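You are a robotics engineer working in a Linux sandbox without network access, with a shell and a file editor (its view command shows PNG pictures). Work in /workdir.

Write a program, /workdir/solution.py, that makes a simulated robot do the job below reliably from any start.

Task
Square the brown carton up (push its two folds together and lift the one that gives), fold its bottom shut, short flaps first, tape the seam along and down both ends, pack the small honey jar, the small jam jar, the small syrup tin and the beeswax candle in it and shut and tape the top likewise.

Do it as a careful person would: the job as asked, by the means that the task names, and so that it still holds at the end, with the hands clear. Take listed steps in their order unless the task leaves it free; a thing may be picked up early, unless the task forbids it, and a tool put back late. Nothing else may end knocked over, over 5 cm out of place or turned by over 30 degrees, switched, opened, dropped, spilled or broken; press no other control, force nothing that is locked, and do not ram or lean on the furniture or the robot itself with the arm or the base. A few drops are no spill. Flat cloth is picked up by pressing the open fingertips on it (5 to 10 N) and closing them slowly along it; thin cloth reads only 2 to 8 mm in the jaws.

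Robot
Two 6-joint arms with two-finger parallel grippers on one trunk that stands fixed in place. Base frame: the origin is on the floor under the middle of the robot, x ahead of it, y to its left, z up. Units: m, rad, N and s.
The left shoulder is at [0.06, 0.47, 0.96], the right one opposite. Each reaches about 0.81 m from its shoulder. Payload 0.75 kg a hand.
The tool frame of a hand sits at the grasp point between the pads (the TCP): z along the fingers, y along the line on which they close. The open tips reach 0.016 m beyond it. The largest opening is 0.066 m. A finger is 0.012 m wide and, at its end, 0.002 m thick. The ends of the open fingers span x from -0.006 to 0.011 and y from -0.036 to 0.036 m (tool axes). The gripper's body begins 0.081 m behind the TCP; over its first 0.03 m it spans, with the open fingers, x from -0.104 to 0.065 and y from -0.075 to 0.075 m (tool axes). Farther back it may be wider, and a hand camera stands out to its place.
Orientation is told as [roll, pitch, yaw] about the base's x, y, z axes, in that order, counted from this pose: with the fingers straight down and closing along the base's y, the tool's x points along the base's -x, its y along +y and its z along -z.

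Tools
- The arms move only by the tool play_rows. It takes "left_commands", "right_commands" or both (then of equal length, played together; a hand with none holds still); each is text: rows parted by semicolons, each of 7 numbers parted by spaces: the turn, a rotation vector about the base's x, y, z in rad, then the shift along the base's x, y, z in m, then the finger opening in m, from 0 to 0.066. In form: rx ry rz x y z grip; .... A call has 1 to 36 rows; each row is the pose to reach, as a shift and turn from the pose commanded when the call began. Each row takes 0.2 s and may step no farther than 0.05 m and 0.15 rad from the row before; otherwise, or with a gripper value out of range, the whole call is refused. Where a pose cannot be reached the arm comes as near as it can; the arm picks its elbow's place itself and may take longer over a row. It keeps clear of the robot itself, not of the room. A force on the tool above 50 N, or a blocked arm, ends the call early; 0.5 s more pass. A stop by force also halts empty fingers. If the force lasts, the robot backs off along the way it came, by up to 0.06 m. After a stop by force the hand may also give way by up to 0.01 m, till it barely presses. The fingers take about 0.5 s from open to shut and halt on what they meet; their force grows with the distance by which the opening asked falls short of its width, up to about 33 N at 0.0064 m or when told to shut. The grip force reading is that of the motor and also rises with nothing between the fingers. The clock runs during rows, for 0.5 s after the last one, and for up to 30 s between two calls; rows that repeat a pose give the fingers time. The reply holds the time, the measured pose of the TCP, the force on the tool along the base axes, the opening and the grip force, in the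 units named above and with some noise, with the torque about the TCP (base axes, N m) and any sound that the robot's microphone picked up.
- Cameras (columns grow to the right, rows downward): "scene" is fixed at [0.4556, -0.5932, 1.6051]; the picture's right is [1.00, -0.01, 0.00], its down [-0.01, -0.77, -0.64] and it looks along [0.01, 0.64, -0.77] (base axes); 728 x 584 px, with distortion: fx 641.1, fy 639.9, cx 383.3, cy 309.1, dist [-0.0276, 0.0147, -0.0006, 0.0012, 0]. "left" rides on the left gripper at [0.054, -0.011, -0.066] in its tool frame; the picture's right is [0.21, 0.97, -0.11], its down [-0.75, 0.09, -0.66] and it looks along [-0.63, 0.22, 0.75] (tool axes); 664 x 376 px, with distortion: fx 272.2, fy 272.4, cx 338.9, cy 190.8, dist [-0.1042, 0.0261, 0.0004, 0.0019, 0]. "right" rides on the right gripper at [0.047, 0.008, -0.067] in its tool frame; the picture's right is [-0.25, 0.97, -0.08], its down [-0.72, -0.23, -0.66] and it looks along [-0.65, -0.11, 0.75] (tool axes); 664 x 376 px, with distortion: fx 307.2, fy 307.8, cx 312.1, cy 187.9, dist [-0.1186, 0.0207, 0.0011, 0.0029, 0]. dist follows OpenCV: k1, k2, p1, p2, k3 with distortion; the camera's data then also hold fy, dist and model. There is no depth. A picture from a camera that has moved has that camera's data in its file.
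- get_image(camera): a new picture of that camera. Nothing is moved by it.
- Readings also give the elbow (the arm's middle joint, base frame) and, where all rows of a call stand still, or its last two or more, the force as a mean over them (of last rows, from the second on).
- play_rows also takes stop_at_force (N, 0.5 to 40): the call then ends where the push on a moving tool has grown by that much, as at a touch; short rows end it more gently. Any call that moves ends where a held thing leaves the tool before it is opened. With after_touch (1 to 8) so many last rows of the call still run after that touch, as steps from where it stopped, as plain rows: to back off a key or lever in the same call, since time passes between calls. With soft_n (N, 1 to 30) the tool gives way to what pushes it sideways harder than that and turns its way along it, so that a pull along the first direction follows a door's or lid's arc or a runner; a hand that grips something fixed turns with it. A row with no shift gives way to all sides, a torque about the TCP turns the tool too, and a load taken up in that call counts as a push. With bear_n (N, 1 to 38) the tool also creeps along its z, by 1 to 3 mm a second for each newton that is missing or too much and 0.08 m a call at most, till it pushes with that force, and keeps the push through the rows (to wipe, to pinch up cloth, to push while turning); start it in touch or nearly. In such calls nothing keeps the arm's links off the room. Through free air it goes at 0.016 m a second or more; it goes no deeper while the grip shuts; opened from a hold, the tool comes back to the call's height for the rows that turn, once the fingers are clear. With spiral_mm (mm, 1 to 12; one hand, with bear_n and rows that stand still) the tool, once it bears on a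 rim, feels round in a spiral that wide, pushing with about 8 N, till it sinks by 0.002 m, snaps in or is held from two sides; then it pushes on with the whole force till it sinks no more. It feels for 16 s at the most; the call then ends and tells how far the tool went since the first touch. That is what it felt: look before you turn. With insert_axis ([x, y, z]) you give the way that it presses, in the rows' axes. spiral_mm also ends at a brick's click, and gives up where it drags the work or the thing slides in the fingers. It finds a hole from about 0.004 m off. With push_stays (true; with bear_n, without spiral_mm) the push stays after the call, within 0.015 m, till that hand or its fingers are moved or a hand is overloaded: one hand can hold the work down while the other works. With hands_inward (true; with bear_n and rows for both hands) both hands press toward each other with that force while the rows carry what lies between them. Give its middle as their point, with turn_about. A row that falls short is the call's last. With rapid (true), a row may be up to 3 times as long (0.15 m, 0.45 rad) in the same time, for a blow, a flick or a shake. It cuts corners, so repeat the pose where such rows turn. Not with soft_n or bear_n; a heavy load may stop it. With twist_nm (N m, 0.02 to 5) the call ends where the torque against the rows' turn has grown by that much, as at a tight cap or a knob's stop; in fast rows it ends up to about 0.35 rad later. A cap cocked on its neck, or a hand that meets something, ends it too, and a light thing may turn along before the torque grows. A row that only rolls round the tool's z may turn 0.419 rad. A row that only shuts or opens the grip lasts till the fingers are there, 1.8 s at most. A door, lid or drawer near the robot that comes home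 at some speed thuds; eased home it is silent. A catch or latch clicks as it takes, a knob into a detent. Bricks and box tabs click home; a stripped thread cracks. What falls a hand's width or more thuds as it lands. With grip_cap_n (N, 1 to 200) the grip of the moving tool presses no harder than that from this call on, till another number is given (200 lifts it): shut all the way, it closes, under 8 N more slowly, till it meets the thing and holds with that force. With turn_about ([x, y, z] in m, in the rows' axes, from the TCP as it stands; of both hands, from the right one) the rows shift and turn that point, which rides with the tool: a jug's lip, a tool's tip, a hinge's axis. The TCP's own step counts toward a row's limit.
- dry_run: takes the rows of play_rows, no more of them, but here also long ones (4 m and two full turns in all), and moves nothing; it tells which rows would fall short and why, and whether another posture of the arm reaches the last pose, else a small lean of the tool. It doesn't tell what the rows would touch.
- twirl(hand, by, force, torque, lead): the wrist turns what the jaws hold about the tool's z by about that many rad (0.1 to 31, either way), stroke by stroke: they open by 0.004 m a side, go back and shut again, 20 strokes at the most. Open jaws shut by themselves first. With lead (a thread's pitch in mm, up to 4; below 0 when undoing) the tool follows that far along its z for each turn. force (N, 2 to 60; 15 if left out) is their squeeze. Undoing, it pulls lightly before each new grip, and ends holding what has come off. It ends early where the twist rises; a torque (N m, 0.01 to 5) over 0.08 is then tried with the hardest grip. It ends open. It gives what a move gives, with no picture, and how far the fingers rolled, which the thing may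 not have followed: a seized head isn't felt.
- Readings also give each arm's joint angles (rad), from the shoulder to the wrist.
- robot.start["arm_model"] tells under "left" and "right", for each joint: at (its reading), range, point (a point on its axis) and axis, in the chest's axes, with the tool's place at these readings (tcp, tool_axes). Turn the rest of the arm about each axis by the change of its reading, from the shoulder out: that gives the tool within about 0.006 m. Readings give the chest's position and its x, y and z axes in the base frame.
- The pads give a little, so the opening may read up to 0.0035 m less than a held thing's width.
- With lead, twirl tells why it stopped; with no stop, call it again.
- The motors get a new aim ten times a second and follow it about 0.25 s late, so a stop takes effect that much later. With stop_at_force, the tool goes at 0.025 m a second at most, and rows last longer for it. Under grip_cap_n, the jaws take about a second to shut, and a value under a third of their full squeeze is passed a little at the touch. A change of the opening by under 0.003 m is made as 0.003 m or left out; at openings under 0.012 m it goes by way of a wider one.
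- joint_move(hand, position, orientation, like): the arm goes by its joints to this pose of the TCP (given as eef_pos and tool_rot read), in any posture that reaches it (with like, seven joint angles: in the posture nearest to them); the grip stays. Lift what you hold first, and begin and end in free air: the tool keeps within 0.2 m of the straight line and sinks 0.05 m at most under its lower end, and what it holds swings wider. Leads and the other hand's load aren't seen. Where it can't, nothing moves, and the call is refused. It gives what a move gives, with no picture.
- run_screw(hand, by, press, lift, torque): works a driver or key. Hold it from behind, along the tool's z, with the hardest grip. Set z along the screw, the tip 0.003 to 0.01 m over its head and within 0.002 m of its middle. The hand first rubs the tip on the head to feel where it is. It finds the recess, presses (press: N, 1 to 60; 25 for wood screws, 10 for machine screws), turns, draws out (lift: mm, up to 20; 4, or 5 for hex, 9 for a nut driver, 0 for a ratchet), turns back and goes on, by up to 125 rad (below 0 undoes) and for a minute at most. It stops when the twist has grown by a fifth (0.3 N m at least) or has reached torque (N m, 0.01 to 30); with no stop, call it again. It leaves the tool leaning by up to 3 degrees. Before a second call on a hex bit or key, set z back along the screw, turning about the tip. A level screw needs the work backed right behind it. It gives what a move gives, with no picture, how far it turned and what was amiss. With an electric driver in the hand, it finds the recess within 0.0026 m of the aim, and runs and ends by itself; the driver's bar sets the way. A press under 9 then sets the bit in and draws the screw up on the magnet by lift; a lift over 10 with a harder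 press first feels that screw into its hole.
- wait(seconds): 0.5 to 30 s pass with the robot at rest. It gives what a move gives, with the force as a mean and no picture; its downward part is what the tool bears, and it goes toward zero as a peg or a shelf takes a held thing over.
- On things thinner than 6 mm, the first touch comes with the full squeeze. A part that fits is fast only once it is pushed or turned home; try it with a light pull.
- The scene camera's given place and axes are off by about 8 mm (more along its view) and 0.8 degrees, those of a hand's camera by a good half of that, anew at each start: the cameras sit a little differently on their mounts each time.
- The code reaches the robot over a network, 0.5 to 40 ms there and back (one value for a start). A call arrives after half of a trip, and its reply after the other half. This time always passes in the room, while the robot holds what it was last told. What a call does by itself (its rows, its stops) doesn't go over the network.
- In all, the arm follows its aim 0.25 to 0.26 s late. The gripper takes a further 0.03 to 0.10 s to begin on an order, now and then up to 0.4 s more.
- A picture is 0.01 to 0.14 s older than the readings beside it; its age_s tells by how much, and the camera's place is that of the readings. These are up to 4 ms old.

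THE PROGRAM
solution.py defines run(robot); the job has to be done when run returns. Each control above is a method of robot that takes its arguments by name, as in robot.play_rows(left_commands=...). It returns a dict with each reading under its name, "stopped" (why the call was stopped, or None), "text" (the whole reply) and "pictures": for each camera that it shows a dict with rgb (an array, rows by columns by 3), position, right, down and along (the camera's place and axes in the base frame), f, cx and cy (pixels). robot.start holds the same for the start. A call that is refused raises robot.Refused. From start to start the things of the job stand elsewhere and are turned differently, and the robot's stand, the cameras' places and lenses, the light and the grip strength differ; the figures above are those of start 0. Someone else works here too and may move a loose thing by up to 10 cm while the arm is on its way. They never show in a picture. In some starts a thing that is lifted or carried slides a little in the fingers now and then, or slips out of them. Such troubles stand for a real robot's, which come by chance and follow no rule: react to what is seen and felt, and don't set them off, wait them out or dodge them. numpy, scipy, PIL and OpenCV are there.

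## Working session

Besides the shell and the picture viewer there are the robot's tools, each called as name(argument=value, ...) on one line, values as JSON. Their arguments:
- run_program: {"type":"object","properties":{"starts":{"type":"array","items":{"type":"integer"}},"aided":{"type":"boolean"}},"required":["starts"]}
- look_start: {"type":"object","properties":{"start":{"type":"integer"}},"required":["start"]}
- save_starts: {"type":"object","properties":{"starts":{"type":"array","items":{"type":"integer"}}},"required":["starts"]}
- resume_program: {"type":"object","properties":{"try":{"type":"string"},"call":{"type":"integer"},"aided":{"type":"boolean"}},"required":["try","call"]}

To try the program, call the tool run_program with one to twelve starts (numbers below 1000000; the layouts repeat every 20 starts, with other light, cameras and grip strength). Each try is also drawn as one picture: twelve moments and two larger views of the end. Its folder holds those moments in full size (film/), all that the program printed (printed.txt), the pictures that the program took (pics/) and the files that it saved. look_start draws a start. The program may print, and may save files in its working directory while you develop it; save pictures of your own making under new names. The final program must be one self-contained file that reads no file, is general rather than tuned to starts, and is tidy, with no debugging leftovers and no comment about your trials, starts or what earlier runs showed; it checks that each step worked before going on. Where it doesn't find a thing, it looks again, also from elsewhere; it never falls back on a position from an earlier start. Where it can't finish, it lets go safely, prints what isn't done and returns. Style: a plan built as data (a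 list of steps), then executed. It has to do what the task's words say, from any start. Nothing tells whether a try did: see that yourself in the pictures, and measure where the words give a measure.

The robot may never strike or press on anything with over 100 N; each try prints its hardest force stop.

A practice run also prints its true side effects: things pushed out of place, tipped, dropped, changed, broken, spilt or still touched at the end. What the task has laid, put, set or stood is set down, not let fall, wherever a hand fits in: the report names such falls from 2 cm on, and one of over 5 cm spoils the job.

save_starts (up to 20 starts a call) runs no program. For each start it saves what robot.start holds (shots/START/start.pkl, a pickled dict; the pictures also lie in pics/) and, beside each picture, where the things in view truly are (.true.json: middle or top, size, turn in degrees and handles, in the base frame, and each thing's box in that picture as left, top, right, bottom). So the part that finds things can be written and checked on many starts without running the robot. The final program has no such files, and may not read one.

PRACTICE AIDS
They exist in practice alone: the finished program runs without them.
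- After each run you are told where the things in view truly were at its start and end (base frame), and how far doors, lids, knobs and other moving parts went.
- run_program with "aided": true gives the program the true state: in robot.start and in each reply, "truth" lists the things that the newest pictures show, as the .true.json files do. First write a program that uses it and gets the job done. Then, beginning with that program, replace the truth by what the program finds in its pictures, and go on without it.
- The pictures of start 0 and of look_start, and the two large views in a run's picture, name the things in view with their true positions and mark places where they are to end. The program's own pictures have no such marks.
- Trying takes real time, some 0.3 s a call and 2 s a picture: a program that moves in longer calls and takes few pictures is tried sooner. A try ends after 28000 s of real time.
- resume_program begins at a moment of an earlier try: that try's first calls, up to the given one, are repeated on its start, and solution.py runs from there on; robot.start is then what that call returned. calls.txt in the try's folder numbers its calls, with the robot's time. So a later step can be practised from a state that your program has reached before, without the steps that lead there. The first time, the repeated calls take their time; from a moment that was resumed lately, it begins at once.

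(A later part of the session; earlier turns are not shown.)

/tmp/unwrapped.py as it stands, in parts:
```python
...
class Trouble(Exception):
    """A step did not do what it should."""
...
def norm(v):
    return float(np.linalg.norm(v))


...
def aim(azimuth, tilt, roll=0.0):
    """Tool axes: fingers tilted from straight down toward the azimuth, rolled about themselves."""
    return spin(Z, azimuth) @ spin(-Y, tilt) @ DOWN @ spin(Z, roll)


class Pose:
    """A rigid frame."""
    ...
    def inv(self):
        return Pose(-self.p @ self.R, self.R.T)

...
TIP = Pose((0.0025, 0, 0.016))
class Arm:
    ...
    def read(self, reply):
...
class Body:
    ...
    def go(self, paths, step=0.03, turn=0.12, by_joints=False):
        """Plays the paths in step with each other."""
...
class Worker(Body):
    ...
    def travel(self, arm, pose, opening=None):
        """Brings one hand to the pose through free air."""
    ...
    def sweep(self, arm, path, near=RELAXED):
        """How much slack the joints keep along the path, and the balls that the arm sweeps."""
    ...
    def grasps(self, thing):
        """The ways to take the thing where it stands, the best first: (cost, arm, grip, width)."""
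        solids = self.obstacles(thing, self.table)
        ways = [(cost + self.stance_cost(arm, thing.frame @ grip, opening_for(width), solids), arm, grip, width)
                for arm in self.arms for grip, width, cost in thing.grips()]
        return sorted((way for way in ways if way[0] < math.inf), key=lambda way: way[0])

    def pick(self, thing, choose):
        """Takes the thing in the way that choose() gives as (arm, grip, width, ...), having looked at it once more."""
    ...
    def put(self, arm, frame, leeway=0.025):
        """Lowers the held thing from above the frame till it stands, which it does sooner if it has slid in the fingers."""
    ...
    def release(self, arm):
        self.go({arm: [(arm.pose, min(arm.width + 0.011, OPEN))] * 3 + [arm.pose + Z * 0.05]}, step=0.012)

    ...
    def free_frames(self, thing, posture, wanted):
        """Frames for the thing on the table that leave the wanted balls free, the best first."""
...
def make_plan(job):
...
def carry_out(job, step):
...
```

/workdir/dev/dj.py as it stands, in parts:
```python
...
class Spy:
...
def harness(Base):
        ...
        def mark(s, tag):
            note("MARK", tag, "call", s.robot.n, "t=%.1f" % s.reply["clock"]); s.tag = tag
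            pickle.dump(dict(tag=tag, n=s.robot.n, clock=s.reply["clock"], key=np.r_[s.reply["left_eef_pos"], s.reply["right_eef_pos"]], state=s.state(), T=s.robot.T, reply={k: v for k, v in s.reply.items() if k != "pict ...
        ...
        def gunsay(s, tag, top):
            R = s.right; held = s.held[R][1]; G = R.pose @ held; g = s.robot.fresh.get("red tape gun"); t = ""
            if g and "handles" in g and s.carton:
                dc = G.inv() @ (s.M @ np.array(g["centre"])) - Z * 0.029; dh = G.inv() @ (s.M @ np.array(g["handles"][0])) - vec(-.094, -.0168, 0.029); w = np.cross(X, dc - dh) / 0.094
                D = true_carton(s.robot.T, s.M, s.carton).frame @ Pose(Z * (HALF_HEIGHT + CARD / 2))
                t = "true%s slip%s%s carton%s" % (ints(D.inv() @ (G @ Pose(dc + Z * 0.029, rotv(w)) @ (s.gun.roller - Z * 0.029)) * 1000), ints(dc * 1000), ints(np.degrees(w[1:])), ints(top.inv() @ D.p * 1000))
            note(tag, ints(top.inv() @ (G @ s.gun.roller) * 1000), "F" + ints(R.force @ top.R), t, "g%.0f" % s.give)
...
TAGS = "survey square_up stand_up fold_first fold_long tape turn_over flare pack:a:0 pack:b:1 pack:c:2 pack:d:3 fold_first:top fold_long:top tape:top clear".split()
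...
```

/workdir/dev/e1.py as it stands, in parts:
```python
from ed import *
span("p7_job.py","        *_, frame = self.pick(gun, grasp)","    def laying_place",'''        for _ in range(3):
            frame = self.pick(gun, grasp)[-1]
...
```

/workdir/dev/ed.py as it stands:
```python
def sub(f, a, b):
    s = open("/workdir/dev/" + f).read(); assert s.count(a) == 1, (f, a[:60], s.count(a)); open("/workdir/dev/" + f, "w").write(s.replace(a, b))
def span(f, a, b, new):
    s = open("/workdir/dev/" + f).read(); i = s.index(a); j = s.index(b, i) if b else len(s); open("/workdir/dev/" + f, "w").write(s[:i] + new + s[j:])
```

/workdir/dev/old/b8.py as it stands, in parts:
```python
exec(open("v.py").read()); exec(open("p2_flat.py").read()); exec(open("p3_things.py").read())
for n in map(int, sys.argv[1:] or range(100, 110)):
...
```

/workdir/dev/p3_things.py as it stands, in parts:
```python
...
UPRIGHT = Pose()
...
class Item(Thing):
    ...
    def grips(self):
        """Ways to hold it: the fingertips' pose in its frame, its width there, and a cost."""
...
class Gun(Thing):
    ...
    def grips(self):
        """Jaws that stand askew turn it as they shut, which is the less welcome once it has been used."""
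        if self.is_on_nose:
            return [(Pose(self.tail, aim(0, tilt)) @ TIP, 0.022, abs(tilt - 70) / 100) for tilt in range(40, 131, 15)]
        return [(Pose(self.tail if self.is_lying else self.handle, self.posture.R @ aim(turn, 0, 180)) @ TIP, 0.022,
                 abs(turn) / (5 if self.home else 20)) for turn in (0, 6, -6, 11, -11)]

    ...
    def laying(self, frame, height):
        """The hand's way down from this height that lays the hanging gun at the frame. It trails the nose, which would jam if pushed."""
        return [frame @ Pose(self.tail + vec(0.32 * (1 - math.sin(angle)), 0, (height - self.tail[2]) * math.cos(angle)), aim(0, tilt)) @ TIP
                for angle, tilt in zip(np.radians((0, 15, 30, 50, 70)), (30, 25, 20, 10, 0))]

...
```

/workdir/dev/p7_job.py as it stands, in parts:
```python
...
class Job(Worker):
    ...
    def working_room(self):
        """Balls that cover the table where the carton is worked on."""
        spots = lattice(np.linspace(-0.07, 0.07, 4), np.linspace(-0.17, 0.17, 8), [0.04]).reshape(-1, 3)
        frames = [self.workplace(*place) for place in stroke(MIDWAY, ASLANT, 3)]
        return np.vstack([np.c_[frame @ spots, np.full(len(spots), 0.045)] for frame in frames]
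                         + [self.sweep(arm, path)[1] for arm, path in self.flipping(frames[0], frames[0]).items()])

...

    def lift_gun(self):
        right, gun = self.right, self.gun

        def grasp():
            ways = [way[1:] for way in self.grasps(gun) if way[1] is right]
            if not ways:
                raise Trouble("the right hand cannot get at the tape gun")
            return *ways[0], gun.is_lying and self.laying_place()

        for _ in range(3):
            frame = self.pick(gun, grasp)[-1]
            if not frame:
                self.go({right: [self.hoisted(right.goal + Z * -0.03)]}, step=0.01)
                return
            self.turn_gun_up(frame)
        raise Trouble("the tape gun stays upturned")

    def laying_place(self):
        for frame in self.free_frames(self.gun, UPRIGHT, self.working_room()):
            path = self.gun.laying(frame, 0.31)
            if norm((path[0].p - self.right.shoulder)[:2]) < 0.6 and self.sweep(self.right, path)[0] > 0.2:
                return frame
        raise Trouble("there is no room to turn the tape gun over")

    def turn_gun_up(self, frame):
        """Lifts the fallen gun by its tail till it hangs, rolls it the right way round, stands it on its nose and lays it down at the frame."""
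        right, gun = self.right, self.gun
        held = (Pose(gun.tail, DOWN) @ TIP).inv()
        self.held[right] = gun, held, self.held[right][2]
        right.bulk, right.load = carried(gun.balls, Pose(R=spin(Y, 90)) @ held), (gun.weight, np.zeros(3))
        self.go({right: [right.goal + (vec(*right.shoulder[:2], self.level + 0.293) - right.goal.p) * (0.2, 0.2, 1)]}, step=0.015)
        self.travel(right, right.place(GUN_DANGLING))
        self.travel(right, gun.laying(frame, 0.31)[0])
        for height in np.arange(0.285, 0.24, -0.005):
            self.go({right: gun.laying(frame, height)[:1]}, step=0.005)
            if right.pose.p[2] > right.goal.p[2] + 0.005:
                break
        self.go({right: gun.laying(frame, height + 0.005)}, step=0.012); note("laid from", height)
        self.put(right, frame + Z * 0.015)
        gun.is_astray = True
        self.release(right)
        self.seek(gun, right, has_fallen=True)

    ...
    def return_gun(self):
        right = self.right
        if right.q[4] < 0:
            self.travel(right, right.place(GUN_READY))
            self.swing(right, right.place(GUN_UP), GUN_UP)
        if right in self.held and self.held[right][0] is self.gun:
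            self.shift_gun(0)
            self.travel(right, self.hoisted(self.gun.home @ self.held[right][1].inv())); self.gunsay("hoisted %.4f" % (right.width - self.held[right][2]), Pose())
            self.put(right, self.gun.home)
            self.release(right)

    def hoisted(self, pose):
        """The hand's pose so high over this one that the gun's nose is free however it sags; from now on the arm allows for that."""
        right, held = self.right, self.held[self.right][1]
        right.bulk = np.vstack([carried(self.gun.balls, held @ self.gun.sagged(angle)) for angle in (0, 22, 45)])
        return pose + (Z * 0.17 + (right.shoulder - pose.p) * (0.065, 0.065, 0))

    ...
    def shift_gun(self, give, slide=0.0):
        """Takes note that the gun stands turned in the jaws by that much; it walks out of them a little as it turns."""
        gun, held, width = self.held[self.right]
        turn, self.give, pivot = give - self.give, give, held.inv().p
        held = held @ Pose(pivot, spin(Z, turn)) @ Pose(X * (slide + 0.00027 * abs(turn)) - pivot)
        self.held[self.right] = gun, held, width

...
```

```bash
cd /workdir/dev; cat > e.py <<'E'
from ed import *
sub("p3_things.py", '''        """Jaws that stand askew turn it as they shut, which is the less welcome once it has been used."""''',
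'''        """Jaws that stand askew turn it as they shut, which is the less welcome once it has been used. Tilted fingers are a last resort."""''')
sub("p3_things.py", """self.posture.R @ aim(turn, 0, 180)) @ TIP, 0.022,
                 abs(turn) / (5 if self.home else 20)) for turn in (0, 6, -6, 11, -11)]""",
"""self.posture.R @ aim(turn, tilt, 180)) @ TIP, 0.022,
                 abs(turn) / (5 if self.home else 20) + abs(tilt) / 3) for turn in (0, 6, -6, 11, -11) for tilt in (0, 14, -14, 26, -26)]""")
s = open("p7_job.py").read()
a, b = s.index("    def lift_gun(self):"), s.index("    def turn_gun_up(")
s = s[:a] + '''    def lift_gun(self):
        """Lifts the gun in the grip for taping; where it lies badly for that, it is first laid down better."""
        right, gun = self.right, self.gun

        def grasp():
            ways = [way[1:] for way in self.grasps(gun) if way[1] is right]
            if not ways:
                raise Trouble("the right hand cannot get at the tape gun")
            if gun.is_lying:
                return *ways[0], self.gun_place(gun.laying(Pose(), 0.31))
            grip = ways[0][1]
            return *ways[0], grip.R[2, 2] > -0.99 and self.gun_place([grip, gun.grips()[0][0]])

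        for _ in range(3):
            frame = self.pick(gun, grasp)[-1]
            if gun.is_lying:
                self.turn_gun_up(frame)
                continue
            self.go({right: [self.hoisted(right.goal + Z * -0.03)]}, step=0.01)
            if not frame:
                return
            self.lay_gun(frame)
            gun.is_astray = True
        raise Trouble("the tape gun does not come to lie well")

    def gun_place(self, holds):
        """A free frame for the gun at which the right hand passes easily through these poses in that frame."""
        for frame in self.free_frames(self.gun, UPRIGHT, self.working_room()):
            path = [frame @ hold for hold in holds]
            if norm((path[0].p - self.right.shoulder)[:2]) < 0.6 and self.sweep(self.right, path)[0] > 0.2:
                return frame
        raise Trouble("there is no room to lay the tape gun down")

''' + s[b:]
open("p7_job.py", "w").write(s)
sub("p7_job.py", """            self.shift_gun(0)
            self.travel(right, self.hoisted(self.gun.home @ self.held[right][1].inv())); self.gunsay("hoisted %.4f" % (right.width - self.held[right][2]), Pose())
            self.put(right, self.gun.home)
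            self.release(right)
""", """            self.shift_gun(0)
            self.lay_gun(self.gun.home)

    def lay_gun(self, frame):
        right = self.right
        self.travel(right, self.hoisted(frame @ self.held[right][1].inv())); self.gunsay("hoisted %.4f" % (right.width - self.held[right][2]), Pose())
        self.put(right, frame)
        self.release(right)
""")
E
PYTHONPATH=. python3 e.py; cat > x.py <<'E'
FROM = "168_start1002"
def run(robot):
    j = harness(Job)(robot)
    for k in (14, 15): print(carry_out(j, make_plan(j)[k])); j.mark(TAGS[k])
E
./mkx x.py; grep -n "set_aside\|parking" p7_job.py; sed -n '/def working_room/,/def track/p' p7_job.py
```

```text
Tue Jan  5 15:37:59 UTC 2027
140:                self.set_aside(item, wanted)
718:            self.shift_for(lambda: self.parking(item, wanted), -side)
719:            self.set_aside(item, wanted)
    def working_room(self):
        """Balls that cover the table where the carton is worked on."""
        spots = lattice(np.linspace(-0.07, 0.07, 4), np.linspace(-0.17, 0.17, 8), [0.04]).reshape(-1, 3)
        frames = [self.workplace(*place) for place in stroke(MIDWAY, ASLANT, 3)]
        return np.vstack([np.c_[frame @ spots, np.full(len(spots), 0.045)] for frame in frames]
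                         + [self.sweep(arm, path)[1] for arm, path in self.flipping(frames[0], frames[0]).items()])

    def make_room(self, paths, *more):
        """Sets aside what stands in the way of the hands' paths, of more balls or of later work."""
        wanted = np.vstack([self.sweep(arm, path)[1] for arm, path in paths.items()] + [self.working_room(), *more])
        for item in self.in_the_way(wanted):
            if item is not self.gun:
                self.set_aside(item, wanted)

    def track(self, views):
```

```bash
cd /workdir/runs; head -3 168_start1002/calls.txt; tail -2 168_start1002/calls.txt; tail -3 168_start1002/notes.txt
```

```text
1 1.7 s joint_move
2 3.2 s joint_move
3 4.2 s play_rows
495 1006.1 s get_image
496 1009.2 s play_rows
easiest look 0 0
again 4 True ta1.00/0(2,1,0)
MARK found call 15 t=1009.2
```

resume_program(try="168_start1002", call=496, aided=true)

```text
start 1002: the program ran to its end; ended at 1075 s after 41 calls; force stops 0; side effects: none; picture: runs/169_start1002/film.png
truly, at the start (base frame, m): small honey jar middle [0.534, 0.169, 0.765], turned -66.0 degrees; brown carton inside top [0.365, 0.038, 0.819], turned -103.0 degrees; small jam jar middle [0.449, -0.395, 0.762], turned 15.0 degrees; small syrup tin middle [0.36, 0.229, 0.766], turned 24.0 degrees; beeswax candle middle [0.287, -0.338, 0.759], turned -17.0 degrees; brown carton left bottom flap middle [0.329, 0.083, 0.739], turned to 0.0 degrees (shut 90.0, open 0.0); brown carton left wall middle [0.417, 0.062, 0.739], turned to 2.0 degrees (shut 90.0, open 0.0); brown carton front bottom flap middle [0.317, 0.05, 0.732], turned to 0.0 degrees (shut 90.0, open 0.0); brown carton left top flap middle [0.504, 0.042, 0.739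], turned to 0.0 degrees (shut 90.0, open 0.0); brown carton back bottom flap middle [0.279, -0.116, 0.742], turned to 0.0 degrees (shut 90.0, open 0.0); brown carton front top flap middle [0.5, 0.007, 0.732], turned to 0.0 degrees (shut 90.0, open 0.0); brown carton back wall middle [0.37, -0.137, 0.742], turned to 178.0 degrees (shut 90.0, open 0.0); brown carton back top flap middle [0.461, -0.159, 0.742], turned to 0.0 degrees (shut 90.0, open 0.0)
truly, at the end (base frame, m): brown carton middle [0.423, -0.025, 0.783], turned -53.0 degrees; red tape gun middle [0.367, -0.526, 0.76], turned -56.0 degrees; brown carton right top flap middle [0.402, -0.143, 0.83], turned to 90.0 degrees (shut 90.0, open 0.0); brown carton back top flap middle [0.323, -0.109, 0.834], turned to 90.2 degrees (shut 90.0, open 0.0); brown carton right wall middle [0.43, -0.177, 0.783], turned to 87.7 degrees (shut 90.0, open 0.0); brown carton back wall middle [0.289, -0.135, 0.783], turned to 92.3 degrees (shut 90.0, open 0.0)
truly, parts that move: brown carton left bottom flap turns from 90 (shut) to 0 (open) degrees: 0 at the start, 0 to 0 on the way, 0 at the end; brown carton left wall turns from 90 (shut) to 0 (open) degrees: 2 at the start, 2 to 87.7 on the way, 87.7 at the end; brown carton front bottom flap turns from 90 (shut) to 0 (open) degrees: 0 at the start, 0 to 0 on the way, 0 at the end; brown carton left top flap turns from 90 (shut) to 0 (open) degrees: 0 at the start, 0 to 90 on the way, 90 at the end; brown carton back bottom flap turns from 90 (shut) to 0 (open) degrees: 0 at the start, 0 to 0 on the way, 0 at the end; brown carton front top flap turns from 90 (shut) to 0 (open) degrees: 0 at the start, 0 to 90.3 on the way, 90.3 at the end; brown carton back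 wall turns from 90 (shut) to 0 (open) degrees: 178 at the start, 92.3 to 178 on the way, 92.3 at the end; brown carton back top flap turns from 90 (shut) to 0 (open) degrees: 0 at the start, 0 to 90.2 on the way, 90.2 at the end
resumed 168_start1002 found 0.0003
True
True
```

```bash
cd /workdir/runs; cut -c1-200 169*/notes.txt | grep -v easiest; grep "^R" 169*/trace.txt | cut -c1-130
```

```text
fit 0.60
track moved3 (0,0,0) yaw-0 sh2/2 fl(90,90,90,90)/(90,90,90,90)
again 2 True ta0.96/0(1,2,0)
picked tape gun right w0.022 score 0.96 20.0
hoisted -0.0002 (415,-609,933) F(-10,0,-4) true(-274,-412,-50) slip(-7,0,-48)(44,0) carton(352,-79,837) g0
put tape gun (1,0,1)
again 2 True ta0.98/0(1,0,1)
picked tape gun right w0.022 score 0.98 19.9
hoisted -0.0002 (388,-666,930) F(11,0,-5) true(-329,-490,68) slip(3,0,-7)(8,0) carton(352,-79,837) g0
put tape gun (-2,-1,0)
fit 0.60
track moved0 (-1,0,0) yaw-0 sh2/2 fl(90,90,90,90)/(90,90,90,90)
tape ######################### aim 0.0034
MARK tape:top call 37 t=1067.4
MARK clear call 41 t=1075.4
R 0 (280,-440,1030) (0,-1,0) q(13,-44,206,-1,150,20) (0,0,0,0,0,0) F(1,-1,-6) w0.0660/0
R 1 (280,-440,1030) (0,-1,0) q(13,-44,206,-1,150,20) (0,0,0,0,0,0) F(0,-1,-6) w0.0660/0
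R 2 (280,-440,1030) (0,-1,0) q(13,-44,206,-1,150,20) (0,0,0,0,0,0) F(2,-1,-6) w0.0660/0
R 4 (350,-281,1000) (1,-1,0) q(42,-12,190,27,123,-116) (0,0,0,0,0,0) F(-8,-4,-3) w0.0660/0
R 7 (280,-520,813) (0,1,1) q(-4,-16,269,-42,46,-188) (0,0,0,1,1,0) F(9,0,-5) w0.0440/0
R 10 (251,-485,794) (-1,1,2) q(-23,3,256,19,73,-259) (0,-1,0,0,1,0) F(2,1,5) w0.0440/0
R 11 (243,-476,745) (-2,2,-1) q(-20,22,261,28,50,-266) (0,0,1,1,-1,0) F(4,-3,7) w0.0218/20
R 12 (241,-474,775) (-2,2,-4) q(-20,9,261,24,63,-260) (0,2,0,1,-1,2) F(6,-2,-14) w0.0218/20
R 13 (230,-474,915) (1,-2,-1) q(-21,-40,245,14,127,-245) (0,1,0,0,0,0) F(1,-2,-12) w0.0218/20
R 14 (315,-436,914) (2,0,1) q(-2,-12,219,18,121,-228) (0,0,-1,0,0,0) F(-10,0,-4) w0.0218/20
R 15 (333,-434,762) (3,0,1) q(-1,31,229,27,69,-242) (0,0,-1,0,0,1) F(-8,0,3) w0.0218/21
R 16 (332,-434,756) (5,0,1) q(-1,33,230,27,67,-243) (0,0,-1,0,0,0) F(1,0,4) w0.0218/20
R 17 (332,-435,750) (2,0,0) q(-1,35,230,28,66,-244) (0,0,-1,0,0,0) F(1,-1,2) w0.0218/20
R 18 (331,-435,742) (3,1,3) q(-1,37,230,28,63,-245) (0,-1,0,0,0,0) F(2,-2,14) w0.0218/20
R 19 (334,-434,795) (-1,1,-2) q(0,20,228,23,80,-238) (0,1,0,0,0,0) F(-1,1,-6) w0.0328/0
R 20 (363,-470,825) (-1,0,-2) q(33,5,247,-87,59,-116) (0,0,0,1,0,-1) F(8,3,-5) w0.0438/0
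R 23 (338,-440,795) (-1,0,0) q(12,13,238,-2,61,-207) (0,0,0,0,0,0) F(-8,0,2) w0.0438/0
R 24 (338,-440,745) (0,-1,-1) q(12,30,239,-2,43,-207) (0,0,0,0,0,0) F(3,0,3) w0.0218/20
R 25 (338,-441,775) (0,-1,-3) q(11,19,239,-2,53,-207) (0,1,0,0,0,0) F(-2,0,-12) w0.0220/20
R 26 (320,-443,915) (2,0,-2) q(12,-22,227,-2,107,-207) (0,1,0,0,0,0) F(1,0,-12) w0.0218/20
R 27 (308,-493,915) (0,0,-1) q(-8,-27,231,-2,107,-219) (0,1,0,0,0,0) F(11,0,-5) w0.0218/20
R 28 (325,-494,763) (-1,-2,0) q(-8,21,244,-2,47,-219) (0,0,0,-2,0,2) F(-6,0,3) w0.0218/20
R 29 (324,-494,757) (2,-1,2) q(-8,23,245,-2,44,-219) (0,-1,0,-1,0,1) F(2,0,4) w0.0218/20
R 30 (323,-494,751) (0,-1,0) q(-8,25,245,-2,42,-219) (0,0,0,0,-1,-1) F(-4,0,2) w0.0218/20
R 31 (322,-494,743) (1,-1,2) q(-8,28,245,-2,40,-219) (0,-1,0,-1,0,0) F(-2,-1,11) w0.0218/20
R 32 (323,-495,795) (-1,-1,-2) q(-8,9,243,-2,59,-219) (0,1,0,0,0,0) F(-2,0,-7) w0.0328/0
R 33 (323,-495,795) (-1,-1,-1) q(-8,9,243,-2,59,-219) (0,1,0,0,0,0) F(-2,1,-8) w0.0328/0
R 35 (350,-281,1000) (-1,1,0) q(42,-12,190,27,123,-114) (1,0,-1,0,1,1) F(1,0,-6) w0.0658/0
R 38 (350,-281,1000) (-1,2,0) q(42,-12,190,27,123,-114) (1,0,-1,0,1,1) F(1,-1,-6) w0.0658/0
R 39 (350,-281,1000) (-1,2,0) q(42,-12,190,27,123,-114) (1,0,-1,0,1,1) F(1,0,-6) w0.0658/0
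R 40 (349,-279,1000) (-1,1,0) q(43,-12,189,26,124,-113) (0,0,0,0,0,0) F(-8,-4,-4) w0.0658/0
R 41 (280,-440,1030) (-1,-1,-1) q(13,-44,206,-1,150,20) (0,0,0,0,0,-1) F(9,1,3) w0.0658/0
```

```bash
cd /workdir/dev; ./mkf; ./ck; cp ../solution.py old/final_i.py; mkdir -p old/v170; cp p[0-9]_*.py old/v170/; python3 -m py_compile ../solution.py
```

```text
2585 lines; longest [120, 120, 120, 120, 120]
unused []
undefined set()
['print(f"Could not {name}: {trouble}")', 'print("Not done: " + "; ".join(step.name for step in undone) if undone else "The']
```

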